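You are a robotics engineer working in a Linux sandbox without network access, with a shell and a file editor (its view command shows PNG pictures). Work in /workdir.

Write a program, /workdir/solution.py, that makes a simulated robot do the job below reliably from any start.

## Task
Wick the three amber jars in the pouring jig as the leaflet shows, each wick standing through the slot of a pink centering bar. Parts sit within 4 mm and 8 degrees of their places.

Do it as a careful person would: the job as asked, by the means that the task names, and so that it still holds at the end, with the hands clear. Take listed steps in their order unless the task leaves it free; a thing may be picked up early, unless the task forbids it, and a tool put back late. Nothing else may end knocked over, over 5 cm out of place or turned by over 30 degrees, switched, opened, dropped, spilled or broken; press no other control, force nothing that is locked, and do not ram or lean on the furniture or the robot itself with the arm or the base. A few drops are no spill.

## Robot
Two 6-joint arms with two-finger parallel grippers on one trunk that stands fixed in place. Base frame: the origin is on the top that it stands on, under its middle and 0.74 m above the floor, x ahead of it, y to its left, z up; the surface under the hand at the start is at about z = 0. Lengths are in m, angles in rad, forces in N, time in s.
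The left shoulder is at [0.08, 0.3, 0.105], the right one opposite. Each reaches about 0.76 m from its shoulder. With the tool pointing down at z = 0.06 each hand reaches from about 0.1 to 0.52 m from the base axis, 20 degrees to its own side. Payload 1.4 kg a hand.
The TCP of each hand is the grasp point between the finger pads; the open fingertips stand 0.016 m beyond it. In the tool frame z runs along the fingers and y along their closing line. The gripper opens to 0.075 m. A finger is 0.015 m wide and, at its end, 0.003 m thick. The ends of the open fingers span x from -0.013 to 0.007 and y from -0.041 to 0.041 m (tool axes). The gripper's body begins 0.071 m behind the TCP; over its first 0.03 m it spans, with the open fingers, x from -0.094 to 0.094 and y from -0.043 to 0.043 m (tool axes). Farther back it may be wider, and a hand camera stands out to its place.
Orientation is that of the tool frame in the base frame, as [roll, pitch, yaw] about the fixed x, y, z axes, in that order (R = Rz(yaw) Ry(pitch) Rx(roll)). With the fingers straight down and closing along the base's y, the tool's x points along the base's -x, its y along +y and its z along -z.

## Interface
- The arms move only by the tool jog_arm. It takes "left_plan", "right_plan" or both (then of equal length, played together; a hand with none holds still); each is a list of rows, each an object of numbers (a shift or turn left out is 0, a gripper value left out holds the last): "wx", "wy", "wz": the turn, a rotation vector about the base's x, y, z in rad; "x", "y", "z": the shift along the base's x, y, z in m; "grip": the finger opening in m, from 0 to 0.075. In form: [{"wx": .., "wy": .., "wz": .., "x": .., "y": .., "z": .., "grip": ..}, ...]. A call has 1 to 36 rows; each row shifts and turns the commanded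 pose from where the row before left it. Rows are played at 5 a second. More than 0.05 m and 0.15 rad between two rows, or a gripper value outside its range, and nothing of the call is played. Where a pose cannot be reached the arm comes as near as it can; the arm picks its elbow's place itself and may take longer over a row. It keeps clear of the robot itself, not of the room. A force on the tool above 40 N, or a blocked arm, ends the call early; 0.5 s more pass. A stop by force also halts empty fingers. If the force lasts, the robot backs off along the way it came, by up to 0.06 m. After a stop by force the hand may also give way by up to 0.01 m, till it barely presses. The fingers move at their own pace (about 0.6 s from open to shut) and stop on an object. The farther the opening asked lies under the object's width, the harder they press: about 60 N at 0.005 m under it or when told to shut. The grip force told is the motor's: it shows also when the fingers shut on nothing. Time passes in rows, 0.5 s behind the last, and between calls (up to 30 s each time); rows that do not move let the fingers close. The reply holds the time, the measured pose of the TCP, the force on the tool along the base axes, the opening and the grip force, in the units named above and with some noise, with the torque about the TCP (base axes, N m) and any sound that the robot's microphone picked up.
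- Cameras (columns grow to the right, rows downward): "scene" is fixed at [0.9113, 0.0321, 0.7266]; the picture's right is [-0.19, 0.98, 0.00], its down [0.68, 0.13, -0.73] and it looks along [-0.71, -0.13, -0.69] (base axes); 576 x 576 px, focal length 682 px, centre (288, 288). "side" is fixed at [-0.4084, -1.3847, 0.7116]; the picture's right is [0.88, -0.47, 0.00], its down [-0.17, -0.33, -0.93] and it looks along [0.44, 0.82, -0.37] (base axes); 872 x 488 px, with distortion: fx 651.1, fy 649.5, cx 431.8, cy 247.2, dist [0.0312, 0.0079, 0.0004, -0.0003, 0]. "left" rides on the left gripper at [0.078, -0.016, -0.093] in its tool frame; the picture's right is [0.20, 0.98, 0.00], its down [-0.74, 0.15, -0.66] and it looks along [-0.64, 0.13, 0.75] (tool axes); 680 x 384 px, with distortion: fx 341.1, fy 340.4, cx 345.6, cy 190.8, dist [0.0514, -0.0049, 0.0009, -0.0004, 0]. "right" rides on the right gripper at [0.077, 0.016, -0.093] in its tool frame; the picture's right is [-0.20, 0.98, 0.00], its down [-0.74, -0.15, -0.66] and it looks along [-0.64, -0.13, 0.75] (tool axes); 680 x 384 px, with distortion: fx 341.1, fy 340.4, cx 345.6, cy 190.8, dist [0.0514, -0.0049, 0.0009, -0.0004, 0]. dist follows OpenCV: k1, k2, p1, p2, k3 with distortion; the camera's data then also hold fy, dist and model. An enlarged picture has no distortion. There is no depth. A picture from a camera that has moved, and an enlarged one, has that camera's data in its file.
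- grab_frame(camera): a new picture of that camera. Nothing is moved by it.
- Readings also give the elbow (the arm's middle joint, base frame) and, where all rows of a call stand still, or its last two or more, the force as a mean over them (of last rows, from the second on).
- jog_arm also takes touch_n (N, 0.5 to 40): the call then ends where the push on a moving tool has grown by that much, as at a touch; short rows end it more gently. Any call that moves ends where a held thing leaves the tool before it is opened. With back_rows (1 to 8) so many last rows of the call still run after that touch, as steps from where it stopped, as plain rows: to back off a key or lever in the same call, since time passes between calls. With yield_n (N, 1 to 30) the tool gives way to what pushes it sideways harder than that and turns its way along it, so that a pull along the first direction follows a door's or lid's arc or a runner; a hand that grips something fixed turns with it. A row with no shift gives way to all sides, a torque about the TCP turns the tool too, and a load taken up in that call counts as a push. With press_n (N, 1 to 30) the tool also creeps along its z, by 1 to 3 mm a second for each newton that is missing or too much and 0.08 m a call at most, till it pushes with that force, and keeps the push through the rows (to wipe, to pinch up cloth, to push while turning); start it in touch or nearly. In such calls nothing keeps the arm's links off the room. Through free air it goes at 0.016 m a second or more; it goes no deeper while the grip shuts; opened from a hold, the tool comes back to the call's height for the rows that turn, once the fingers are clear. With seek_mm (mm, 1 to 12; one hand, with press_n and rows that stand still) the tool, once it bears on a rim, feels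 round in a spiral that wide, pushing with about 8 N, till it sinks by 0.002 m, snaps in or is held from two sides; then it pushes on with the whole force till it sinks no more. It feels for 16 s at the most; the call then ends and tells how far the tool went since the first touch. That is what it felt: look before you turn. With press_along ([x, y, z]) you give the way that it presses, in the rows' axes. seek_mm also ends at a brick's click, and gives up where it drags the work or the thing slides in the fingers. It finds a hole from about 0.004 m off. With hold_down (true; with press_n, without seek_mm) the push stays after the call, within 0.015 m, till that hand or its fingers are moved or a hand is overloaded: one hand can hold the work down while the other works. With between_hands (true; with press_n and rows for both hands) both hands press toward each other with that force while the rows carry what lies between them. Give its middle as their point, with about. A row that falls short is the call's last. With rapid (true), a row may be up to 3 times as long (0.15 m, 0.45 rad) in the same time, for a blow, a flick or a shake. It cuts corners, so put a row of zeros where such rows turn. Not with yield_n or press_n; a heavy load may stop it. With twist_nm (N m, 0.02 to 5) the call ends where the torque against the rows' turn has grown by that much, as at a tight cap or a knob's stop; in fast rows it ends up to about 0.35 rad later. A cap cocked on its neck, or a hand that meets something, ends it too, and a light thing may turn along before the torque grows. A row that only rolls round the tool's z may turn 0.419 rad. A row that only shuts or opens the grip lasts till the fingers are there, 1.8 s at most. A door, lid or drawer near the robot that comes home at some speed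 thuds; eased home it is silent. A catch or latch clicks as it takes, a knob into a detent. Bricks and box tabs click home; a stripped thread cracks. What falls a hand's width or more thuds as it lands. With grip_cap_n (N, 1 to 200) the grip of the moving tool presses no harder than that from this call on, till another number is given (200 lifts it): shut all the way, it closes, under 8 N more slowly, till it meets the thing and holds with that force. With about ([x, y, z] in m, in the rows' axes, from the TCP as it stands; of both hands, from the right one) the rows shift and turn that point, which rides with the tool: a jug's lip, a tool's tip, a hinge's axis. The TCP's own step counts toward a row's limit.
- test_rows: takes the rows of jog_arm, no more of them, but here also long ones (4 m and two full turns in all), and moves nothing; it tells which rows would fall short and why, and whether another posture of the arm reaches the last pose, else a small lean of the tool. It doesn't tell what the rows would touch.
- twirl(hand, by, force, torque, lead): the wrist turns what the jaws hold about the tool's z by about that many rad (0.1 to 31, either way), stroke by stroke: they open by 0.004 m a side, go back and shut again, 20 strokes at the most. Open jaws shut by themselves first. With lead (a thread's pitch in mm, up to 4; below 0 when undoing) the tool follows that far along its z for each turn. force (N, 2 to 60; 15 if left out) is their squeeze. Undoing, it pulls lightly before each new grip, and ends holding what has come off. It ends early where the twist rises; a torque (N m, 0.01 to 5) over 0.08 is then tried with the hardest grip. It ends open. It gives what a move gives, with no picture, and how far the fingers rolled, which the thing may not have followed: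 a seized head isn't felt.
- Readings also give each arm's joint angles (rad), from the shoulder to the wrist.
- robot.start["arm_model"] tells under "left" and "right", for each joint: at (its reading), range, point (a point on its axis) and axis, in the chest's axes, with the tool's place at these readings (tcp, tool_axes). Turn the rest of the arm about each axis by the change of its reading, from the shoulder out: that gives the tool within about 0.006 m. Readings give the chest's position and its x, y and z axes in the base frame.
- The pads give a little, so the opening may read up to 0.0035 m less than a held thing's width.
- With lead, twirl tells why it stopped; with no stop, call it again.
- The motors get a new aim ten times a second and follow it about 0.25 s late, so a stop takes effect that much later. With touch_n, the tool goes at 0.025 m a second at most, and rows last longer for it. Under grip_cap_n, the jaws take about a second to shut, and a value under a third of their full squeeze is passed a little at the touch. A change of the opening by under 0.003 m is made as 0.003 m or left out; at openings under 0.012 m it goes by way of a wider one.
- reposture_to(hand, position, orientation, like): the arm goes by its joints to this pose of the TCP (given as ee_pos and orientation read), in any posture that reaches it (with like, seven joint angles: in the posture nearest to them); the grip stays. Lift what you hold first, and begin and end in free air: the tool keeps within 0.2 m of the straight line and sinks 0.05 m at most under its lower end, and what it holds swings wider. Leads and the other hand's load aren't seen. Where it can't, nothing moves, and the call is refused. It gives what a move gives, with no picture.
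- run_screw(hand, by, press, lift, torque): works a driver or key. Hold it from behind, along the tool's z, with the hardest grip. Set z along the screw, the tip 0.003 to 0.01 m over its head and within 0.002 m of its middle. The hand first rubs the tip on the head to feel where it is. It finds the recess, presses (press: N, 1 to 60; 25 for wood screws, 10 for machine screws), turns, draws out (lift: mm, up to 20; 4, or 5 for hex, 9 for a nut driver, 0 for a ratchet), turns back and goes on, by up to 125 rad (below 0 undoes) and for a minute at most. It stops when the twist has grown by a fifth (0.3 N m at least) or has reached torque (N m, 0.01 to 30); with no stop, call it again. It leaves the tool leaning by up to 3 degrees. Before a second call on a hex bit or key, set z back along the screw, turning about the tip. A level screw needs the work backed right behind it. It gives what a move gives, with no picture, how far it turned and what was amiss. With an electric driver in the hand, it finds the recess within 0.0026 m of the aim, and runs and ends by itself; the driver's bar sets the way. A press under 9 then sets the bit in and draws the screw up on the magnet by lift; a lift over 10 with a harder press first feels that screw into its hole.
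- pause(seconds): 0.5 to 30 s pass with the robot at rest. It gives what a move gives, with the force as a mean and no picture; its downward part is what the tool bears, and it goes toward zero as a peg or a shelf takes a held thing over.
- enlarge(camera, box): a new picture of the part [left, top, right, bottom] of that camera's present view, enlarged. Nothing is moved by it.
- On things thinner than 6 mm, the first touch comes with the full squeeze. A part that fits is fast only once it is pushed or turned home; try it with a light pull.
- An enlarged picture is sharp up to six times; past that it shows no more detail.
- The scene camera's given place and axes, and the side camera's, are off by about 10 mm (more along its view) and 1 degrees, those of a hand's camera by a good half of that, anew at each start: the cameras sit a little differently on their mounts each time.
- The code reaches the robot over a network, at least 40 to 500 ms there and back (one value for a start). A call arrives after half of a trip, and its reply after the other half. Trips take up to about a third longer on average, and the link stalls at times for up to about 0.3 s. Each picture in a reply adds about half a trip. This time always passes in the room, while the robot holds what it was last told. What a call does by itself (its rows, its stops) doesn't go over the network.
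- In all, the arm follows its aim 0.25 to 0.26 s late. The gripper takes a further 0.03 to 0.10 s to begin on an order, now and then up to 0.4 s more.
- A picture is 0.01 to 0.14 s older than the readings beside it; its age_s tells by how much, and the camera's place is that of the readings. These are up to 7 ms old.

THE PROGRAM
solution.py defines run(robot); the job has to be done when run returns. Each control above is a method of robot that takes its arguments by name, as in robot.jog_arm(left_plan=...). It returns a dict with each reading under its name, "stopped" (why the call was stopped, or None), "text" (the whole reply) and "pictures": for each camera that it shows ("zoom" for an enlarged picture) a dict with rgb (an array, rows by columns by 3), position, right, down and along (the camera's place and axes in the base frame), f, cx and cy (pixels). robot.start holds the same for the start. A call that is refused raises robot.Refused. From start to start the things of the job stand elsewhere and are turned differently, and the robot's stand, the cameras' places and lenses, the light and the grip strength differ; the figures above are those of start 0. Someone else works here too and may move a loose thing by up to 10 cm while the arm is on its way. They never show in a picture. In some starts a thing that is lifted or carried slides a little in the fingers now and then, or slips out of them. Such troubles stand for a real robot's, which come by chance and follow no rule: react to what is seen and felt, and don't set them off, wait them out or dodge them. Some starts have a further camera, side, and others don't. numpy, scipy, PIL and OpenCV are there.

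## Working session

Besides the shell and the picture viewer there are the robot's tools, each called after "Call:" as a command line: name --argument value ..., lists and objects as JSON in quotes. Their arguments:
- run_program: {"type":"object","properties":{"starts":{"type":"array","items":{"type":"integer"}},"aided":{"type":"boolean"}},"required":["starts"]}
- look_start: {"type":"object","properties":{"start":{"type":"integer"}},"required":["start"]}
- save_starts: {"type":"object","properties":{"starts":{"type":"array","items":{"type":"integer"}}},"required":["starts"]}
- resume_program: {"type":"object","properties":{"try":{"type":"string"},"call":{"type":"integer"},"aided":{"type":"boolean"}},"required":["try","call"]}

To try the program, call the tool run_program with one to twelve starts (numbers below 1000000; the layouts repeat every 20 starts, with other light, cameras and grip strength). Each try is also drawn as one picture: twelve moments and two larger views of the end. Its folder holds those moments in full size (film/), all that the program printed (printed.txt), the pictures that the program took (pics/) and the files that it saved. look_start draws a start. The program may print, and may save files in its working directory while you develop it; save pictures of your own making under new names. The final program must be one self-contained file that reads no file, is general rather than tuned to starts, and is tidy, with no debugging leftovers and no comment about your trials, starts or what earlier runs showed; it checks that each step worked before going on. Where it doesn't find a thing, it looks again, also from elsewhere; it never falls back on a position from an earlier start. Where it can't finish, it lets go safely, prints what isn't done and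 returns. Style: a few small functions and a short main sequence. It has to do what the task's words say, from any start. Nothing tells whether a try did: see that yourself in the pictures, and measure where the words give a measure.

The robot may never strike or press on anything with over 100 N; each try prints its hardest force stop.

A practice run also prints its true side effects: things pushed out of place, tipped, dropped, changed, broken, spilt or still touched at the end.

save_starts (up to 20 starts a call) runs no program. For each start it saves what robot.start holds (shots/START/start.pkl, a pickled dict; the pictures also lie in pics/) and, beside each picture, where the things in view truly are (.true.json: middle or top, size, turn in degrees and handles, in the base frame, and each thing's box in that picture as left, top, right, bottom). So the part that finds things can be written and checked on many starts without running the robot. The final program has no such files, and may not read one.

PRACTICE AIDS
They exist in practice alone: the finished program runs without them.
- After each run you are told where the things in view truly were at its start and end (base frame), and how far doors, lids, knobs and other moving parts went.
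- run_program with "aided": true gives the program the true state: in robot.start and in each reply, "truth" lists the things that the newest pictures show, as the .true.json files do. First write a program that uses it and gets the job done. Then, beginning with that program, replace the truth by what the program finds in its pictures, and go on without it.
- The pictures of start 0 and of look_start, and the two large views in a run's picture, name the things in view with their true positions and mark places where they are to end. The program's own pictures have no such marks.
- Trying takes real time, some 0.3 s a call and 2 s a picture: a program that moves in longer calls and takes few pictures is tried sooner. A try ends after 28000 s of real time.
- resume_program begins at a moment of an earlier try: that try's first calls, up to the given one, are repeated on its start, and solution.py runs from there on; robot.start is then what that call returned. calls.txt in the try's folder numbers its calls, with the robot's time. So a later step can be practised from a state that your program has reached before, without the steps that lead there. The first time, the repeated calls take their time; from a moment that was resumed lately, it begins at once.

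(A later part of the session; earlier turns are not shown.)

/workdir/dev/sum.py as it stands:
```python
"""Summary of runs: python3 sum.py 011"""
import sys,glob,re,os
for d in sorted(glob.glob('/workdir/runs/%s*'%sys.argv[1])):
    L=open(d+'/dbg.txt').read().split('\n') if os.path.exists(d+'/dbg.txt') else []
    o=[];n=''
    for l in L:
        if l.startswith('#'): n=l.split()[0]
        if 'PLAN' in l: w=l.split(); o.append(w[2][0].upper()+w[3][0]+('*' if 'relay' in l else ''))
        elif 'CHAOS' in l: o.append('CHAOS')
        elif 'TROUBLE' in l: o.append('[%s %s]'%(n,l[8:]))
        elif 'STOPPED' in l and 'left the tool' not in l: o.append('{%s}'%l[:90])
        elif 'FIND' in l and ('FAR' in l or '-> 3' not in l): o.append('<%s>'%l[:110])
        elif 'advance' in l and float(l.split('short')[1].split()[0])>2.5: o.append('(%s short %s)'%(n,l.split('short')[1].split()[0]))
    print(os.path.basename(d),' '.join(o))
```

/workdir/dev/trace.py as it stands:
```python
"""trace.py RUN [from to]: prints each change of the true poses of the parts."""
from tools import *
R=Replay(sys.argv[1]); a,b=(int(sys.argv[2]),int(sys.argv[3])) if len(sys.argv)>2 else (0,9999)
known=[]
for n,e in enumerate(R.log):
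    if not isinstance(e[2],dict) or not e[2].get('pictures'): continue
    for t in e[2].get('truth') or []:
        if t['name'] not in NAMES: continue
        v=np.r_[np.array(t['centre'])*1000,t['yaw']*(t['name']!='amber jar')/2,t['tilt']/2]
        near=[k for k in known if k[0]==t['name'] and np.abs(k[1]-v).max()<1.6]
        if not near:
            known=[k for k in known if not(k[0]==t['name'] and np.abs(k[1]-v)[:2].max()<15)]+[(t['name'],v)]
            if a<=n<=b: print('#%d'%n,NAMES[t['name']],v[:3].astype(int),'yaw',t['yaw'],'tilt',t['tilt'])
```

Call:
run_program --starts '[143,145,148,159,152,156,140,141]' --aided true

```text
start 143: the program ran to its end; ended at 768 s after 595 calls; force stops 0; side effects: none; picture: runs/030_start143/film.png
truly, at the start (base frame, m): amber jar middle [0.135, 0.008, 0.03], turned 134.0 degrees; wooden wick middle [0.345, 0.015, 0.058], turned -82.0 degrees; centering bar middle [0.266, -0.24, 0.02], turned -179.0 degrees; amber jar middle [0.332, 0.092, 0.042], turned 72.0 degrees; wooden wick middle [0.345, -0.045, 0.058], turned -100.0 degrees; centering bar middle [0.147, -0.169, 0.008], turned 83.0 degrees; amber jar middle [0.428, -0.056, 0.042], turned -100.0 degrees; wooden wick middle [0.345, -0.105, 0.058], turned -87.0 degrees; centering bar middle [0.409, -0.23, 0.02], turned -99.0 degrees; yellow tea towel middle [0.313, -0.442, 0.008], its own corners [[0.161, -0.397, 0.001], [0.163, -0.528, 0.001], [0.208, -0.487, 0.006], [0.374, -0.334, 0.001]], 35% lying open; wicking board middle [0.305, -0.02, 0.01], turned -90.0 degrees; leaflet middle [0.58, -0.034, 0.133], turned -91.0 degrees; pouring jig middle [0.23, -0.02, 0.023], turned -90.0 degrees
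truly, at the end (base frame, m): amber jar middle [0.23, -0.021, 0.048], turned 114.0 degrees; wooden wick middle [0.231, 0.068, 0.069], turned -89.0 degrees; centering bar middle [0.23, -0.109, 0.081], turned -90.0 degrees; amber jar middle [0.23, 0.069, 0.048], turned 73.0 degrees; wooden wick middle [0.23, -0.108, 0.069], turned -90.0 degrees; centering bar middle [0.231, 0.069, 0.081], turned 90.0 degrees; amber jar middle [0.23, -0.109, 0.048], turned -51.0 degrees; wooden wick middle [0.231, -0.02, 0.069], turned -91.0 degrees; centering bar middle [0.23, -0.021, 0.081], turned -90.0 degrees; yellow tea towel middle [0.313, -0.442, 0.008], its own corners [[0.161, -0.397, 0.001], [0.163, -0.528, 0.001], [0.208, -0.487, 0.006], [0.374, -0.334, 0.001]], 35% lying open; wicking board middle [0.305, -0.02, 0.01], turned -90.0 degrees; leaflet middle [0.58, -0.034, 0.133], turned -91.0 degrees; pouring jig middle [0.23, -0.02, 0.023], turned -90.0 degrees
All jars are in place.
All wicks are in place.
All bars are in place.
cpu 91 s, calls 595, pictures 178

start 145: the program ran to its end; ended at 609 s after 617 calls; force stops 0; side effects: none; picture: runs/030_start145/film.png
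truly, at the start (base frame, m): amber jar middle [0.285, 0.23, 0.042], turned -90.0 degrees; wooden wick middle [0.395, 0.065, 0.058], turned -82.0 degrees; centering bar middle [0.306, -0.19, 0.02], turned -176.0 degrees; amber jar middle [0.455, 0.192, 0.042], turned 55.0 degrees; wooden wick middle [0.395, 0.005, 0.058], turned -100.0 degrees; centering bar middle [0.191, -0.209, 0.011], turned 50.0 degrees; amber jar middle [0.352, 0.315, 0.03], turned 85.0 degrees; wooden wick middle [0.395, -0.055, 0.058], turned -87.0 degrees; centering bar middle [0.412, -0.138, 0.02], turned 93.0 degrees; yellow tea towel middle [0.363, -0.392, 0.008], its own corners [[0.211, -0.347, 0.001], [0.213, -0.478, 0.001], [0.258, -0.437, 0.006], [0.424, -0.284, 0.001]], 35% lying open; wicking board middle [0.355, 0.03, 0.01], turned -90.0 degrees; pouring jig middle [0.28, 0.03, 0.023], turned -90.0 degrees; leaflet middle [0.63, -0.008, 0.133], turned -91.0 degrees
truly, at the end (base frame, m): amber jar middle [0.28, -0.059, 0.048], turned -139.0 degrees; wooden wick middle [0.28, 0.118, 0.069], turned -91.0 degrees; centering bar middle [0.28, 0.029, 0.081], turned -90.0 degrees; amber jar middle [0.281, 0.119, 0.048], turned 14.0 degrees; wooden wick middle [0.28, 0.03, 0.069], turned -90.0 degrees; centering bar middle [0.281, 0.119, 0.081], turned 90.0 degrees; amber jar middle [0.28, 0.029, 0.048], turned 34.0 degrees; wooden wick middle [0.281, -0.058, 0.069], turned -91.0 degrees; centering bar middle [0.281, -0.059, 0.081], turned 90.0 degrees; yellow tea towel middle [0.363, -0.392, 0.008], its own corners [[0.211, -0.347, 0.001], [0.213, -0.478, 0.001], [0.258, -0.437, 0.006], [0.424, -0.284, 0.001]], 35% lying open; leaflet middle [0.63, -0.008, 0.133], turned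 -91.0 degrees; wicking board middle [0.355, 0.03, 0.01], turned -90.0 degrees; pouring jig middle [0.28, 0.03, 0.023], turned -90.0 degrees
All jars are in place.
All wicks are in place.
All bars are in place.
cpu 88 s, calls 617, pictures 202

start 148: the program ran to its end; ended at 895 s after 899 calls; force stops 0; side effects: none; picture: runs/030_start148/film.png
truly, at the start (base frame, m): amber jar middle [0.295, 0.144, 0.039], turned 82.0 degrees; wooden wick middle [0.345, -0.085, 0.058], turned -82.0 degrees; centering bar middle [0.29, -0.367, 0.02], turned -50.0 degrees; amber jar middle [0.384, 0.023, 0.042], turned -34.0 degrees; wooden wick middle [0.345, -0.145, 0.058], turned -100.0 degrees; centering bar middle [0.137, -0.312, 0.012], turned 85.0 degrees; amber jar middle [0.417, -0.215, 0.042], turned -26.0 degrees; wooden wick middle [0.345, -0.205, 0.058], turned -87.0 degrees; centering bar middle [0.373, -0.359, 0.02], turned 52.0 degrees; wicking board middle [0.305, -0.12, 0.01], turned -90.0 degrees; pouring jig middle [0.23, -0.12, 0.023], turned -90.0 degrees; leaflet middle [0.584, -0.081, 0.133], turned -90.0 degrees; yellow tea towel middle [0.313, -0.542, 0.008], its own corners [[0.161, -0.497, 0.001], [0.163, -0.628, 0.001], [0.208, -0.587, 0.006], [0.374, -0.434, 0.001]], 35% lying open; orange t-shirt middle [0.081, 0.578, 0.032], its own corners (two of the hem, then the upper outer ends) [[0.085, 0.499, 0.001], [0.077, 0.571, 0.001], [0.179, 0.627, 0.001], [0.004, 0.523, 0.001]], the middle of its top edge [0.103, 0.662, 0.005], 20% lying open
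truly, at the end (base frame, m): amber jar middle [0.23, -0.033, 0.048], turned 50.0 degrees; wooden wick middle [0.23, -0.12, 0.069], turned -90.0 degrees; centering bar middle [0.23, -0.033, 0.081], turned 90.0 degrees; amber jar middle [0.23, -0.121, 0.048], turned -14.0 degrees; wooden wick middle [0.229, -0.208, 0.069], turned -91.0 degrees; centering bar middle [0.229, -0.209, 0.081], turned -90.0 degrees; amber jar middle [0.23, -0.209, 0.048], turned 18.0 degrees; wooden wick middle [0.23, -0.032, 0.069], turned -90.0 degrees; centering bar middle [0.23, -0.121, 0.081], turned 90.0 degrees; yellow tea towel middle [0.313, -0.542, 0.008], its own corners [[0.161, -0.497, 0.001], [0.163, -0.628, 0.001], [0.208, -0.587, 0.006], [0.374, -0.434, 0.001]], 35% lying open; leaflet middle [0.584, -0.081, 0.133], turned -90.0 degrees; wicking board middle [0.305, -0.12, 0.01], turned -90.0 degrees; pouring jig middle [0.23, -0.12, 0.023], turned -90.0 degrees
Trouble: a jar has been moved
All jars are in place.
All wicks are in place.
All bars are in place.
cpu 119 s, calls 899, pictures 236

start 159: the program ran to its end; ended at 786 s after 867 calls; force stops 0; side effects: none; picture: runs/030_start159/film.png
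truly, at the start (base frame, m): amber jar middle [0.254, 0.346, 0.038], turned 85.0 degrees; wooden wick middle [0.345, 0.115, 0.058], turned -82.0 degrees; centering bar middle [0.167, -0.191, 0.008], turned -11.0 degrees; amber jar middle [0.371, 0.207, 0.042], turned 165.0 degrees; wooden wick middle [0.345, 0.055, 0.058], turned -100.0 degrees; centering bar middle [0.281, -0.15, 0.02], turned -77.0 degrees; amber jar middle [0.37, -0.132, 0.042], turned -170.0 degrees; wooden wick middle [0.345, -0.005, 0.058], turned -87.0 degrees; centering bar middle [0.424, 0.028, 0.02], turned 168.0 degrees; yellow tea towel middle [0.313, -0.342, 0.008], its own corners [[0.161, -0.297, 0.001], [0.163, -0.428, 0.001], [0.208, -0.387, 0.006], [0.374, -0.234, 0.001]], 35% lying open; wicking board middle [0.305, 0.08, 0.01], turned -90.0 degrees; leaflet middle [0.582, 0.077, 0.133], turned -91.0 degrees; pouring jig middle [0.23, 0.08, 0.023], turned -90.0 degrees
truly, at the end (base frame, m): amber jar middle [0.229, 0.08, 0.048], turned -6.0 degrees; wooden wick middle [0.23, 0.081, 0.069], turned -86.0 degrees; centering bar middle [0.231, -0.009, 0.081], turned 90.0 degrees; amber jar middle [0.23, 0.169, 0.048], turned 130.0 degrees; wooden wick middle [0.231, 0.169, 0.069], turned -90.0 degrees; centering bar middle [0.23, 0.08, 0.081], turned -86.0 degrees; amber jar middle [0.23, -0.009, 0.048], turned -134.0 degrees; wooden wick middle [0.23, -0.007, 0.069], turned -90.0 degrees; centering bar middle [0.23, 0.169, 0.081], turned 90.0 degrees; yellow tea towel middle [0.313, -0.342, 0.008], its own corners [[0.161, -0.297, 0.001], [0.163, -0.428, 0.001], [0.208, -0.387, 0.006], [0.374, -0.234, 0.001]], 35% lying open; wicking board middle [0.305, 0.08, 0.01],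 turned -90.0 degrees; pouring jig middle [0.23, 0.08, 0.023], turned -90.0 degrees; leaflet middle [0.582, 0.077, 0.133], turned -91.0 degrees
Trouble: the fingers did not get a wick
Trouble: the right arm cannot reach its aim
All jars are in place.
All wicks are in place.
All bars are in place.
cpu 112 s, calls 867, pictures 226

start 152: the program ran to its end; ended at 594 s after 553 calls; force stops 0; side effects: none; picture: runs/030_start152/film.png
truly, at the start (base frame, m): amber jar middle [0.316, 0.278, 0.042], turned 72.0 degrees; wooden wick middle [0.395, 0.065, 0.058], turned -82.0 degrees; centering bar middle [0.255, -0.237, 0.008], turned -179.0 degrees; amber jar middle [0.37, 0.185, 0.042], turned -177.0 degrees; wooden wick middle [0.395, 0.005, 0.058], turned -100.0 degrees; centering bar middle [0.34, -0.237, 0.015], turned -60.0 degrees; amber jar middle [0.472, 0.141, 0.042], turned -144.0 degrees; wooden wick middle [0.395, -0.055, 0.058], turned -87.0 degrees; centering bar middle [0.435, -0.2, 0.02], turned 39.0 degrees; yellow tea towel middle [0.363, -0.392, 0.008], its own corners [[0.211, -0.347, 0.001], [0.213, -0.478, 0.001], [0.258, -0.437, 0.006], [0.424, -0.284, 0.001]], 35% lying open; wicking board middle [0.355, 0.03, 0.01], turned -90.0 degrees; pouring jig middle [0.28, 0.03, 0.023], turned -90.0 degrees; leaflet middle [0.625, 0.03, 0.133], turned -90.0 degrees
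truly, at the end (base frame, m): amber jar middle [0.28, -0.059, 0.048], turned 23.0 degrees; wooden wick middle [0.28, 0.118, 0.069], turned -90.0 degrees; centering bar middle [0.28, -0.059, 0.081], turned -90.0 degrees; amber jar middle [0.28, 0.029, 0.048], turned 152.0 degrees; wooden wick middle [0.28, 0.03, 0.069], turned -89.0 degrees; centering bar middle [0.281, 0.117, 0.081], turned 90.0 degrees; amber jar middle [0.28, 0.117, 0.048], turned 176.0 degrees; wooden wick middle [0.28, -0.058, 0.069], turned -89.0 degrees; centering bar middle [0.28, 0.029, 0.081], turned 90.0 degrees; yellow tea towel middle [0.363, -0.392, 0.008], its own corners [[0.211, -0.347, 0.001], [0.213, -0.478, 0.001], [0.258, -0.437, 0.006], [0.424, -0.284, 0.001]], 35% lying open; wicking board middle [0.355, 0.03, 0.01], turned -90.0 degrees; leaflet middle [0.625, 0.03, 0.133], turned -90.0 degrees; pouring jig middle [0.28, 0.03, 0.023], turned -90.0 degrees
All jars are in place.
All wicks are in place.
All bars are in place.
cpu 95 s, calls 553, pictures 201

start 156: the program ran to its end; ended at 850 s after 879 calls; force stops 1, the hardest at 40 N; side effects: none; picture: runs/030_start156/film.png
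truly, at the start (base frame, m): amber jar middle [0.323, 0.215, 0.042], turned 95.0 degrees; wooden wick middle [0.395, 0.065, 0.058], turned -82.0 degrees; centering bar middle [0.313, -0.249, 0.008], turned -17.0 degrees; amber jar middle [0.351, 0.316, 0.03], turned -93.0 degrees; wooden wick middle [0.395, 0.005, 0.058], turned -100.0 degrees; centering bar middle [0.194, -0.216, 0.008], turned -83.0 degrees; amber jar middle [0.446, 0.154, 0.042], turned 150.0 degrees; wooden wick middle [0.395, -0.055, 0.058], turned -87.0 degrees; centering bar middle [0.456, -0.155, 0.02], turned 77.0 degrees; yellow tea towel middle [0.363, -0.392, 0.008], its own corners [[0.211, -0.347, 0.001], [0.213, -0.478, 0.001], [0.258, -0.437, 0.006], [0.424, -0.284, 0.001]], 35% lying open; wicking board middle [0.355, 0.03, 0.01], turned -90.0 degrees; pouring jig middle [0.28, 0.03, 0.023], turned -90.0 degrees; leaflet middle [0.618, 0.049, 0.133], turned -89.0 degrees
truly, at the end (base frame, m): amber jar middle [0.28, 0.029, 0.048], turned 73.0 degrees; wooden wick middle [0.28, 0.119, 0.069], turned -91.0 degrees; centering bar middle [0.28, 0.029, 0.081], turned 90.0 degrees; amber jar middle [0.279, -0.058, 0.048], turned -97.0 degrees; wooden wick middle [0.279, 0.03, 0.069], turned -90.0 degrees; centering bar middle [0.28, 0.119, 0.081], turned -90.0 degrees; amber jar middle [0.28, 0.119, 0.048], turned 130.0 degrees; wooden wick middle [0.279, -0.057, 0.069], turned -87.0 degrees; centering bar middle [0.279, -0.058, 0.081], turned 93.0 degrees; yellow tea towel middle [0.363, -0.392, 0.008], its own corners [[0.211, -0.347, 0.001], [0.213, -0.478, 0.001], [0.258, -0.437, 0.006], [0.424, -0.284, 0.001]], 35% lying open; leaflet middle [0.618, 0.049, 0.133], turned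 -89.0 degrees; wicking board middle [0.355, 0.03, 0.01], turned -90.0 degrees; pouring jig middle [0.28, 0.03, 0.023], turned -90.0 degrees
Trouble: a jar slipped out of the fingers
Trouble: the fingers did not get a jar
All jars are in place.
All wicks are in place.
All bars are in place.
cpu 153 s, calls 879, pictures 281

start 140: the program ran to its end; ended at 706 s after 640 calls; force stops 0; side effects: none; picture: runs/030_start140/film.png
truly, at the start (base frame, m): amber jar middle [0.291, 0.152, 0.042], turned -158.0 degrees; wooden wick middle [0.395, -0.035, 0.058], turned -82.0 degrees; centering bar middle [0.224, -0.346, 0.012], turned -9.0 degrees; amber jar middle [0.385, 0.13, 0.042], turned -90.0 degrees; wooden wick middle [0.395, -0.095, 0.058], turned -100.0 degrees; centering bar middle [0.331, -0.295, 0.02], turned -88.0 degrees; amber jar middle [0.405, 0.04, 0.042], turned -90.0 degrees; wooden wick middle [0.395, -0.155, 0.058], turned -87.0 degrees; centering bar middle [0.462, -0.291, 0.02], turned -27.0 degrees; yellow tea towel middle [0.363, -0.492, 0.008], its own corners [[0.211, -0.447, 0.001], [0.213, -0.578, 0.001], [0.258, -0.537, 0.006], [0.424, -0.384, 0.001]], 35% lying open; wicking board middle [0.355, -0.07, 0.01], turned -90.0 degrees; pouring jig middle [0.28, -0.07, 0.023], turned -90.0 degrees; leaflet middle [0.636, -0.065, 0.133], turned -91.0 degrees
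truly, at the end (base frame, m): amber jar middle [0.28, -0.071, 0.048], turned -177.0 degrees; wooden wick middle [0.28, 0.018, 0.069], turned -90.0 degrees; centering bar middle [0.281, 0.017, 0.081], turned 90.0 degrees; amber jar middle [0.28, 0.017, 0.048], turned -111.0 degrees; wooden wick middle [0.281, -0.07, 0.069], turned -90.0 degrees; centering bar middle [0.281, -0.159, 0.081], turned -91.0 degrees; amber jar middle [0.28, -0.159, 0.048], turned -111.0 degrees; wooden wick middle [0.28, -0.158, 0.069], turned -90.0 degrees; centering bar middle [0.28, -0.071, 0.081], turned 90.0 degrees; yellow tea towel middle [0.363, -0.492, 0.008], its own corners [[0.211, -0.447, 0.001], [0.213, -0.578, 0.001], [0.258, -0.537, 0.006], [0.424, -0.384, 0.001]], 35% lying open; wicking board middle [0.355, -0.07, 0.01], turned -90.0 degrees; pouring jig middle [0.28, -0.07, 0.023], turned -90.0 degrees; leaflet middle [0.636, -0.065, 0.133], turned -91.0 degrees
All jars are in place.
All wicks are in place.
All bars are in place.
cpu 104 s, calls 640, pictures 218

start 141: the program ran to its end; ended at 824 s after 814 calls; force stops 0; side effects: none; picture: runs/030_start141/film.png
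truly, at the start (base frame, m): amber jar middle [0.313, 0.177, 0.042], turned 3.0 degrees; wooden wick middle [0.395, -0.035, 0.058], turned -82.0 degrees; centering bar middle [0.19, -0.126, 0.011], turned -145.0 degrees; amber jar middle [0.449, 0.036, 0.042], turned -156.0 degrees; wooden wick middle [0.395, -0.095, 0.058], turned -100.0 degrees; centering bar middle [0.193, -0.331, 0.012], turned -43.0 degrees; amber jar middle [0.471, -0.124, 0.042], turned -139.0 degrees; wooden wick middle [0.395, -0.155, 0.058], turned -87.0 degrees; centering bar middle [0.44, -0.224, 0.02], turned -2.0 degrees; yellow tea towel middle [0.363, -0.492, 0.008], its own corners [[0.211, -0.447, 0.001], [0.213, -0.578, 0.001], [0.258, -0.537, 0.006], [0.424, -0.384, 0.001]], 35% lying open; wicking board middle [0.355, -0.07, 0.01], turned -90.0 degrees; pouring jig middle [0.28, -0.07, 0.023], turned -90.0 degrees; leaflet middle [0.63, -0.086, 0.133], turned -92.0 degrees; orange t-shirt middle [0.131, 0.628, 0.032], its own corners (two of the hem, then the upper outer ends) [[0.135, 0.549, 0.001], [0.127, 0.621, 0.001], [0.229, 0.677, 0.001], [0.054, 0.573, 0.001]], the middle of its top edge [0.153, 0.712, 0.005], 20% lying open
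truly, at the end (base frame, m): amber jar middle [0.28, 0.017, 0.048], turned -31.0 degrees; wooden wick middle [0.281, -0.158, 0.069], turned -90.0 degrees; centering bar middle [0.281, -0.159, 0.081], turned -90.0 degrees; amber jar middle [0.28, -0.071, 0.048], turned -150.0 degrees; wooden wick middle [0.28, 0.018, 0.069], turned -89.0 degrees; centering bar middle [0.28, 0.017, 0.081], turned 90.0 degrees; amber jar middle [0.281, -0.159, 0.048], turned -117.0 degrees; wooden wick middle [0.281, -0.071, 0.069], turned -90.0 degrees; centering bar middle [0.281, -0.071, 0.081], turned 90.0 degrees; yellow tea towel middle [0.363, -0.492, 0.008], its own corners [[0.211, -0.447, 0.001], [0.213, -0.578, 0.001], [0.258, -0.537, 0.006], [0.424, -0.384, 0.001]], 35% lying open; wicking board middle [0.355, -0.07, 0.01], turned -90.0 degrees; leaflet middle [0.63, -0.086, 0.133], turned -92.0 degrees; pouring jig middle [0.28, -0.07, 0.023], turned -90.0 degrees
Trouble: a bar slipped out of the fingers
Trouble: a bar slipped out of the fingers
All jars are in place.
All wicks are in place.
All bars are in place.
cpu 129 s, calls 814, pictures 234
```

```bash
cd /workdir; python3 dev/sum.py 030; echo; grep -n -B14 -A14 "STOPPED\|did not get" runs/030_start156/dbg.txt | grep -v "settle" | cut -c1-220 | head -70; python3 dev/trace.py 030_start156 | sed -n 10,30p
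```

```text
030_start140 Lj Lj Rj Rw Rw Lw Rb Rb Rb* Rb
030_start141 Lj Rj Rj Rw Rw Rw Rb Rb Rb* [#613 a bar slipped out of the fingers] Rb* [#700 a bar slipped out of the fingers] Rb
030_start143 Rj Lj Rj Rw Rw Lw Rb Rb Lb
030_start145 Lj Lj Lj Lw Lw Rw Rb Rb Lb
030_start148 Rj [#54 a jar has been moved] Rj Lj Rj Rw Rw Rw Rb Rb Rb* Rb
030_start152 Lj Lj Lj Lw Rw Lw Rb Rb Rb
030_start156 Lj Lj Lj [#142 a jar slipped out of the fingers] Lj (#158 short 3.0) {#164   STOPPED stopped in row 1 (left hand): the force on the tool passed its limit at 40 } [#165 the fingers did not get a jar] Lj (#219 short 13.5) Lj* Rj* (#308 short 3.1) Rj Lw Lw Rw Rb Rb Lb
030_start159 Lj Lj Rj Lw Lw Rw (#322 short 19.0) [#325 the fingers did not get a wick] Rw Lb Rb (#645 short 2.9) Rb [#781 the right arm cannot reach its aim] Rb

61-#142   grip 0.0 -> 54.6 [0.1 -0.3 0.2|-0.2 0.1 0.1]
62-TROUBLE a jar slipped out of the fingers
63-#145   fix False [0.0 0.0 0.0|0.0 -0.0 -0.0]
64-#146   fix True [-0.3 0.0 0.0|-0.0 -0.1 -0.0]
65-#148   grip 75.0 -> 75.0 [-0.4 -0.0 -0.1|-0.0 -0.2 -0.0]
66-#149   fix True [-0.5 -0.0 0.6|0.1 -0.0 0.1]
67-#152 FIND jar 2 -> 3 err(0.9 2.0 -1.8 t89/90 z28)
68-#152 PLAN left jar [346. 415.  26.] -> [265. -59.  48.]  g4 cost 3.6
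69-#152   grip 74.0 -> 75.0 [-0.0 0.0 -0.0|-0.0 0.0 -0.0]
70-#154   fix False [0.0 0.0 0.0|-0.0 0.0 -0.0]
71-#155   look hand [-0.4 -0.5 0.5|0.1 -0.0 0.1] | jar 1.06 err(-0.5 -1.4 -1.3 t89/90 z28) d[-0.4 -0.9 3.6|-0.2 -0.6 -0.0]
73-#157   look hand [-0.3 0.2 -0.1|-0.0 0.0 -0.0] | jar 1.06 err(-0.9 -0.2 -1.2 t89/90 z28) d[-0.2 -0.6 -1.2|-0.3 -0.6 0.0]
74-#158 #163   advance short 3.0 [-3.2 1.0 -2.9|0.4 -1.4 1.5]
75:#164   STOPPED stopped in row 1 (left hand): the force on the tool passed its limit at 40 N (the readings are from after the stop); the commanded pose is now the measured one
76-#164   grip 0.0 -> 67.9 [0.6 2.9 0.2|-0.6 0.2 -0.3]
77-#165   grip 74.0 -> 73.5 [0.7 2.2 -0.9|-0.5 0.2 -0.6]
78:TROUBLE the fingers did not get a jar
79-#168   fix False [0.0 0.0 0.0|0.0 -0.0 -0.0]
80-#169   fix True [-0.1 0.1 -0.0|-0.1 -0.0 -0.0]
81-#170   grip 75.0 -> 73.9 [-0.0 0.0 -0.0|-0.0 0.0 0.0]
82-#171   fix True [-0.3 0.0 0.5|0.1 -0.0 0.1]
83-#173 FIND jar 2 -> 3 err(0.5 0.0 -1.7 t91/90 z28)
84-#173 PLAN left jar [347. 414.  26.] -> [265. -59.  48.]  g4 cost 5.4
85-#173   grip 74.0 -> 73.9 [0.0 0.0 0.0|-0.0 0.0 -0.0]
86-#175   fix False [-0.0 0.0 0.0|-0.0 0.0 0.0]
87-#176   look hand [-0.4 -0.1 0.3|0.0 -0.0 0.0] | jar 0.88 err(-1.7 -0.4 -1.3 t90/90 z28) d[-0.4 -2.1 0.7|0.9 -0.4 0.0]
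89-#178   look hand [0.2 0.4 -0.7|-0.0 -0.1 -0.1] | jar 1.11 err(-1.0 1.5 -2.2 t91/90 z28) d[0.9 0.4 -1.9|-0.5 1.3 0.1]
90-#179 #184   advance short -1.5 [-0.4 0.2 1.5|0.0 -0.1 -0.3]
91-#185   grip 0.0 -> 54.9 [-0.5 -0.2 0.1|-0.1 -0.0 0.5]
92-#189   fix True [0.6 0.7 0.4|-0.0 0.1 -0.0]
#52 jar [280  31  80] yaw 71.0 tilt 0
#61 jar [281  30  71] yaw 71.0 tilt 1
#76 jar [281  30  48] yaw 71.0 tilt 0
#100 jar [282 117  79] yaw 131.0 tilt 0
#106 jar [280 118  72] yaw 130.0 tilt 1
#120 jar [280 118  48] yaw 131.0 tilt 0
#144 jar [365 414  28] yaw 172.0 tilt 90
#167 jar [367 414  28] yaw -9.0 tilt 90
#188 jar [279 -52  80] yaw 99.0 tilt 180
#197 jar [281 -59  75] yaw 98.0 tilt 180
#201 jar [280 -58  73] yaw 98.0 tilt 180
#214 jar [280 -58  48] yaw 98.0 tilt 180
#246 jar [389 208  54] yaw -168.0 tilt 91
#255 jar [388 209  50] yaw -167.0 tilt 92
#265 jar [388 208  40] yaw -175.0 tilt 90
#292 jar [ 384 -167   69] yaw -122.0 tilt 13
#301 jar [ 384 -169   54] yaw -122.0 tilt 8
#314 bar [ 311 -247    8] yaw -15.0 tilt 0
#314 jar [ 385 -177   42] yaw -122.0 tilt 0
#342 jar [277 -59  77] yaw -100.0 tilt 1
#351 jar [281 -58  71] yaw -100.0 tilt 0
```

```bash
cd /workdir && grep -n -B14 -A24 "did not get" runs/030_start159/dbg.txt | grep -v "settle" | cut -c1-220 | head -60; echo; grep -n -B10 -A12 "cannot reach" runs/030_start159/dbg.txt | grep -v "settle" | cut -c1-220;  python3 dev/trace.py 030_start159 | sed -n 18,50p
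```

```text
99-#281   look hand [-0.4 0.1 -0.2|-0.0 -0.0 -0.0] | wick 0.70 err(-0.5 0.0 -0.6 y0 t0/0 z135) held[-0.5 -0.0 -0.5|-0.2 -0.2 -0.7] | jar 1.01 err(0.4 0.3 -0.2 t0/0 z48) d[0.1 -0.1 -0.1|-0.3 -0.2 0.0]
100-#284 #302   advance short -0.1 [-0.2 0.1 0.1|0.0 -0.0 -0.3]
101-#303   grip 12.8 -> 12.6 [0.2 -0.7 -0.2|0.1 0.0 0.2]
102-#305   look hand [-0.1 0.2 0.0|-0.0 0.0 -0.1] | wick 0.68 err(0.3 -0.3 -0.2 y1 t0/0 z69) d[0.3 0.1 -0.1|0.1 0.1 -0.0]
103-#311   grip 75.0 -> 74.6 [0.7 -0.0 0.2|-0.0 -0.0 -0.0]
104-#312   fix True [-0.1 0.0 0.6|0.0 -0.0 0.0]
105-#312 PLAN right wick [342.   8.  58.] -> [227.   4.  69.]  g2 cost 1.7
106-#313   grip 19.8 -> 20.0 [0.1 0.3 0.4|-0.2 0.0 0.2]
107-#315   fix True [-0.2 0.1 -0.4|0.0 -0.1 0.0]
108-#316   look hand [0.0 -0.1 -0.1|0.0 -0.0 0.0] | wick 0.67 err(7.0 4.7 0.2 y61 t1/0 z58) d[-2.1 -8.0 0.4|0.7 -0.2 13.9]
110-#320   look hand [0.1 -0.3 0.2|-0.0 0.1 -0.0] | wick 0.66 err(8.7 5.8 -0.1 y61 t0/0 z58) d[-1.1 -1.7 -0.2|-0.2 0.2 0.3]
111-#322 #325   advance short 19.0 [-4.0 1.3 -19.1|-0.6 -0.5 0.1]
112-#325   grip 19.8 -> 20.2 [0.0 0.0 0.0|0.0 0.0 -0.0]
113:TROUBLE the fingers did not get a wick
114-#328   fix True [0.1 -0.1 0.2|0.0 0.0 0.0]
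115-#329   fix True [0.9 0.9 0.1|0.0 0.1 -0.1]
116-#331   grip 75.0 -> 74.7 [-0.0 0.4 -0.3|-0.2 -0.4 0.0]
117-#332   fix True [-0.2 0.3 0.8|-0.1 0.0 -0.0]
118-#336 FIND wick 2 -> 3 err(0.1 -0.0 -0.0 y0 t0/0 z58)
119-#336 PLAN right wick [342.   8.  58.] -> [227.   4.  69.]  g2 cost 1.8
120-#337   grip 19.8 -> 20.2 [-0.8 0.2 0.5|-0.1 0.0 0.1]
121-#339   fix False [0.0 0.0 0.0|0.0 0.0 0.0]
122-#340   look hand [-0.8 -0.3 -0.5|-0.1 -0.1 -0.0] | wick 0.90 err(1.1 0.6 -0.7 y-2 t0/0 z58) d[0.6 -1.0 -0.7|0.1 0.1 -2.3]
124-#343   look hand [0.6 0.5 0.2|-0.0 0.1 -0.1] | wick 0.89 err(0.9 0.2 -0.4 y-2 t0/0 z58) d[-0.4 0.2 0.3|-0.1 -0.0 0.1]
125-#345 #350   advance short 0.5 [0.2 -0.5 -0.5|0.0 -0.0 0.0]
126-#351   grip 0.0 -> 0.6 [0.9 -0.3 1.7|0.0 0.0 -0.3]
127-#354   fix True [-0.2 -0.0 0.2|0.1 0.1 -0.1]
128-#354   look hand [-0.3 -0.1 -0.2|-0.0 0.0 0.0] | wick 0.82 err(0.5 0.4 0.4 y-1 t1/1 z138) held[-1.1 0.2 -1.9|0.2 -0.0 0.7] | jar 0.99 err(-0.3 0.3 0.1 t0/0 z48) d[0.2 -0.0 0.0|0.2 0.1 0.0]
130-#362   look hand [-0.0 -0.1 -0.1|-0.0 -0.0 -0.0] | wick 0.79 err(-0.4 0.0 -0.1 y-1 t0/0 z134) held[-1.1 0.2 -1.9|0.3 -0.1 0.9] | jar 1.01 err(-0.3 0.3 0.1 t0/0 z48) d[0.0 -0.0 -0.0|0.2 0.1 0.0]
131-#365 #383   advance short 0.2 [0.1 -0.0 -0.2|-0.0 0.1 0.0]
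132-#384   grip 12.8 -> 12.6 [0.4 -0.0 1.4|-0.3 -0.1 -0.1]
133-#386   look hand [-0.5 -0.2 0.5|0.1 0.0 0.1] | wick 0.73 err(0.0 -0.2 -0.2 y-1 t0/0 z69) d[0.2 0.2 -0.3|-0.2 -0.4 0.0]
134-#391   grip 75.0 -> 74.9 [-0.5 0.0 0.4|0.1 0.0 -0.1]
135-#392   fix True [0.3 -0.2 0.4|0.1 0.0 0.0]
136-#461 PLAN left bar [421.  42.  20.] -> [226. 180.  81.]  g6 cost 3.1
137-#462   grip 42.0 -> 41.6 [-0.2 0.6 -0.0|0.5 -0.2 0.1]

190-#760 PLAN right bar [ 166. -180.    7.] -> [227.   4.  81.]  g3 cost 9.0
191-#761   grip 46.2 -> 46.6 [-0.2 -0.3 -0.3|0.1 -0.1 -0.1]
192-#763   fix True [-0.5 -0.3 -0.6|0.0 -0.1 0.0]
193-#764   look hand [-0.1 -0.1 0.3|-0.1 0.0 -0.0] | bar 0.68 err(0.2 -0.2 -0.1 y-0 t1/0 z8) d[0.3 -0.1 0.8|0.8 -0.1 -0.5]
195-#768   look hand [-0.4 0.0 0.1|-0.0 -0.0 -0.0] | bar 0.67 err(0.2 -0.2 0.0 y-0 t0/0 z8) d[0.0 0.1 0.1|-0.2 -0.2 0.2]
196-#771 #777   advance short -0.9 [-0.6 -0.4 0.9|0.1 0.3 0.2]
197-#778   grip 0.0 -> 25.0 [-0.1 0.9 -0.0|-0.6 -0.3 0.1]
198-#781   fix True [-0.3 -0.4 0.2|0.1 -0.1 0.1]
199-#781   look hand [-0.0 -0.1 -0.3|-0.1 0.0 0.0] | bar 0.84 err(-0.4 -0.3 0.2 y-0 t12/12 z136) held[-0.2 2.3 -0.2|11.7 0.1 0.4] | jar 1.02 err(-0.3 0.2 0.1 t0/0 z48) d[-0.1 -0.1 -0.1|0.0 0.4 -0.0] | wick 0.72 err(0.1 0
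200:TROUBLE the right arm cannot reach its aim
201-#785 #790   advance short 0.8 [0.2 0.6 -0.7|0.2 0.2 0.1]
202-#791   grip 35.0 -> 34.6 [0.8 -0.1 1.6|-0.1 -0.1 0.3]
203-#794   fix True [0.1 0.1 0.0|-0.1 -0.0 0.0]
204-#795   fix True [0.2 0.6 0.7|0.0 0.1 -0.1]
205-#797   grip 75.0 -> 74.6 [-0.1 -0.3 0.0|-0.0 -0.1 -0.2]
206-#798   fix True [-0.2 0.3 0.4|-0.1 -0.0 -0.1]
207-#801 FIND bar 2 -> 3 err(-0.3 0.3 0.2 y-0 t0/0 z20)
208-#801 PLAN right bar [ 333. -111.   20.] -> [227.   4.  81.]  g6 cost 2.7
209-#802   grip 42.0 -> 41.6 [-0.1 0.1 1.0|0.1 -0.1 -0.1]
210-#804   fix True [-0.4 -0.8 -0.1|0.0 0.0 0.1]
211-#805   look hand [0.0 -0.1 -0.1|0.0 0.0 0.0] | bar 0.89 err(-0.3 0.6 0.0 y-0 t0/0 z20) d[0.2 0.2 -0.2|-0.1 0.2 -0.0]
#181 jar [230  -9  48] yaw -133.0 tilt 0
#213 wick [228 167 139] yaw -90.0 tilt 0
#222 wick [231 168 134] yaw -91.0 tilt 0
#245 wick [231 167  69] yaw -91.0 tilt 0
#272 wick [229  81 139] yaw -90.0 tilt 1
#281 wick [231  80 135] yaw -90.0 tilt 0
#305 wick [230  80  69] yaw -91.0 tilt 0
#353 wick [230  -8 138] yaw -89.0 tilt 1
#362 wick [230  -8 134] yaw -89.0 tilt 0
#386 wick [230  -8  69] yaw -89.0 tilt 0
#481 bar [231 169 138] yaw 90.0 tilt 0
#489 bar [231 167 132] yaw 90.0 tilt 0
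#518 jar [230 169  48] yaw 130.0 tilt 0
#518 wick [231 169  69] yaw -90.0 tilt 0
#518 bar [230 169  81] yaw 90.0 tilt 0
#613 bar [231  81 140] yaw -89.0 tilt 1
#622 bar [231  81 133] yaw -89.0 tilt 1
#648 wick [231  82  69] yaw -90.0 tilt 0
#685 bar [230  80  81] yaw -86.0 tilt 0
#780 bar [231  -7 136] yaw 90.0 tilt 12
#793 bar [ 336 -124   20] yaw 24.0 tilt 0
#817 bar [230  -7 136] yaw 90.0 tilt 0
#826 bar [231  -8 134] yaw 90.0 tilt 1
#852 wick [230  81  69] yaw -86.0 tilt 0
#852 bar [231  -9  81] yaw 90.0 tilt 0
```

```bash
cd /workdir && grep -n "FIND" runs/030_start159/dbg.txt | cut -c1-220; cat dev/snap.py | head -60; cd dev; OMP_NUM_THREADS=1 python3 snap.py 030_start159 316
```

```text
17:#35 FIND jar 0 -> 3 err(0.3 0.1 1.2 t1/0 z42) err(0.4 -0.3 0.5 t1/0 z42) err(0.1 0.5 1.0 t24/23 z38)
18:#35 FIND wick 0 -> 3 err(0.2 0.0 0.0 y-1 t0/0 z58) err(0.1 0.0 -0.0 y-0 t0/0 z58) err(0.2 0.0 -0.2 y47 t0/0 z58)
19:#35 FIND bar 0 -> 3 err(0.2 0.1 -0.1 y-0 t0/0 z20) err(0.3 -0.2 -0.3 y-0 t1/0 z20) err(0.5 -0.3 -0.9 y0 t1/0 z8)
118:#336 FIND wick 2 -> 3 err(0.1 -0.0 -0.0 y0 t0/0 z58)
207:#801 FIND bar 2 -> 3 err(-0.3 0.3 0.2 y-0 t0/0 z20)
"""Rebuilds the program's state at a look of an earlier run, with today's code."""
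from tools import *
exec(load_src('k')); ECHO=True
exec(open('/workdir/dev/logger.py').read().split('_SNAPS = []')[0])
class Missing(Exception): pass
class Still:
    replay=True
    def __init__(s,R,n):
        s.start,s.R,s.i,s.truth=R.start,R,n,None; s.group=[]
        while n<len(R.log) and R.log[n][0] in('grab_frame','enlarge'):
            key=(R.log[n][0],R.log[n][1]['camera'])
            if key in [g[0] for g in s.group]: break
            s.group.append((key,n)); n+=1
        seen={}
        for _,k in s.group:
            for t in R.log[k][2].get('truth') or []: seen[t['name'],tuple(t['centre'])]=t
        s.truth=list(seen.values())
    def get(s,name,camera):
        for key,k in s.group:
            if key==(name,camera):
                r=dict(s.R.log[k][2]); r['pictures']={c:dict(p,rgb=cv2.imread(s.R.files[k])[:,:,::-1]) for c,p in r['pictures'].items()}; return r
        raise Missing
    def grab_frame(s,camera): return s.get('grab_frame',camera)
    def enlarge(s,camera,box): return s.get('enlarge',camera)
VIEWS=[]
@_wrap(Cell,'view')
def _(old,cell,*a,**k):
    try: v=old(cell,*a,**k)
    except Missing: return None
    if v: VIEWS.append(v)
    return v
def load(run):
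    R=Replay(run); R.snaps=pickle.load(open(glob.glob(f'/workdir/runs/{run}*')[0]+'/log.pkl','rb'))['snaps']; return R
def rebuild(R,s):
    c=Cell(Still(R,s['n'])); VIEWS.clear()
    c.jig=Body(s['jig'],JIG); c.board,c.leaflet=Body(c.jig.T,BOARD),[Body(c.jig.T,LEAFLET)]; c.fixed+=[c.jig,c.board]; c.scene.expect(*s['scene'])
    c.cameras+=[None]*s.get('scene_ok',True)
    c.greys=R.__dict__.setdefault('greys',c.greys); c.greys.update(s.get('greys',{}))
    if s['truejig'] is not None: c._jig=s['truejig']
    for a,d in zip(c.arms,s['arms']):
        a.q,a.gap,a.mount,a.reading=d['q'],d['gap'],d['mount'],d['reading']; a.chain.errors,a.chain.cov=d['errors'],d['cov']; a.fixes=9; a.renew()
    for d in s['things']:
        k=KINDS[d['kind']]; t=Thing(k,d['local'],d['level']); t.expect(d['prior'],d['cov']); t.local=d['local']
        t.grasp=None if d['grasp'] is None else (k.grasps+k.helpers)[d['grasp']]
        for i in d['held']: c.arms[i].load=t; t.parent=c.arms[i].hand
        c.things.append(t)
    return c,c.arms[s['arm']],[c.things[i] for i in s['focus']]
def show(c,things,k=1):
    out=[]
    for v in VIEWS:
        im=np.ascontiguousarray(((v.image/255)**0.8*255).astype(np.uint8)[:,:,::-1])
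        for ct in contours([(v,t) for t in things+[c.jig,c.board]],c.solids()):
            ct.scan(0.002); tr=ct.match(0.3)[1]
            for p,o,w in zip(ct.pixels,ct.outline,tr):
                q=np.round(p*16).astype(int); cv2.circle(im,(int(q[0]),int(q[1])),20,((0,255,0) if o else (255,255,0)) if w>0.2 else (255,0,0),-1,cv2.LINE_AA,4)
        out.append(im)
    return out
if __name__=='__main__':
    R=load(sys.argv[1]); ims=[]
    for n in map(int,sys.argv[2:]):
#316   look hand [0.0 -0.1 -0.1|0.0 -0.0 0.0] | wick 0.67 err(7.0 4.7 0.2 y61 t1/0 z58) d[-2.1 -8.0 0.4|0.7 -0.2 13.9]
```

```bash
cd /workdir && tail -8 dev/snap.py; cat dev/refind.py; ls -la view | tail -5
```

```text
if __name__=='__main__':
    R=load(sys.argv[1]); ims=[]
    for n in map(int,sys.argv[2:]):
        s=[s for s in R.snaps if s['n']==n][0]; c,arm,things=rebuild(R,s)
        if s['what']=='look': c.look(arm,things)
        else: c.refresh(arm)
        ims+=show(c,things)
    tile(ims,min(3,len(ims)),size=(600,400))
"""refind.py RUN [N..]: runs today's finder on the views of each search of a run."""
from snap import *
import snap, time
snap.ECHO=False
SH={k:v for k,v in globals().items() if isinstance(v,Shape)}|dict(FINGERS)
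def views_of(R,s):
    out=[]; 
    for n,T,bl in s['views']:
        (name,p),=R.log[n][2]['pictures'].items()
        v=View(dict(p,rgb=cv2.imread(R.files[n])[:,:,::-1]),T,None,[Body(B,SH[k]) for k,B in bl]); v.n=n; out.append(v)
    return out
def state(R,s):
    c,_,_=rebuild(R,s); c.doubted=list(s['doubted']); vs=views_of(R,s); seen={}
    for v in vs: c.balanced(v,c.greys[R.log[v.n][1]['camera']])
    for v in sorted(vs,key=lambda v:v.n):
        for t in R.log[v.n][2].get('truth') or []: seen[t['name'],tuple(t['centre'])]=t
    c.robot.truth=list(seen.values())
    if not c.robot.truth: c.robot.truth=None
    return c,vs
def near(c,s,vs): return len(vs)<9 and bool(c.doubted)
def missing_truth(c):
    j=c._jig; W=np.array([[0,1,0,j[0]],[-1,0,0,j[1]],[0,0,1,0.012],[0,0,0,1.]])@inv(c.jig.T)
    return [(t,apply(inv(W),np.array(t['centre']))) for t in c.robot.truth or [] if t['name'] in NAMES and all(norm(apply(W,x.T[:3,3])-t['centre'])>0.012 or x.kind.name!=NAMES[t['name']] for x in c.things)]
if __name__=='__main__':
  for run in sys.argv[1:]:
    run,*ns=run.split(':'); R=load(run)
    for s in R.snaps:
        if s['what']!='find' or ns and str(s['n']) not in ns: continue
        c,vs=state(R,s); known=list(c.things); t0=time.time()
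        if len(known)==9: continue
        want=' '.join('%s(z%d t%d)'%(NAMES[t['name']],t['centre'][2]*1000,t['tilt']) for t,_ in missing_truth(c)) if known else ''
        spots=SPOTS[norm(SPOTS[:,None,:2]-np.array(c.doubted)[-3:,:2],axis=2).min(1)<0.13] if near(c,s,vs) else SPOTS
        find_all(c,vs,spots)
        new=[t for t in c.things if t not in known]; errs=[t.kind.name+' '+snap._err(c,t) for t in new]
        bad=lambda e:'FAR' in e or 'unseen' in e or max(abs(float(x)) for x in e.split('(')[1].split()[:3])>3
        print(run[2:],s['n'],'%dv %.0fs'%(len(vs),time.time()-t0),want,'->',len(c.things),*(errs if known else [e for e in errs if bad(e)]),'MISSING '*(len(c.things)<9),flush=True)
-rw-r--r-- 1 agent agent 1511867 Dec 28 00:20 b.png
-rw-r--r-- 1 agent agent 3338640 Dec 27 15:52 scenes0.png
-rw-r--r-- 1 agent agent 3268247 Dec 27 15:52 scenes12.png
-rw-r--r-- 1 agent agent 1067188 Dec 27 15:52 scenes18.png
-rw-r--r-- 1 agent agent 3151115 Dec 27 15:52 scenes6.png
```

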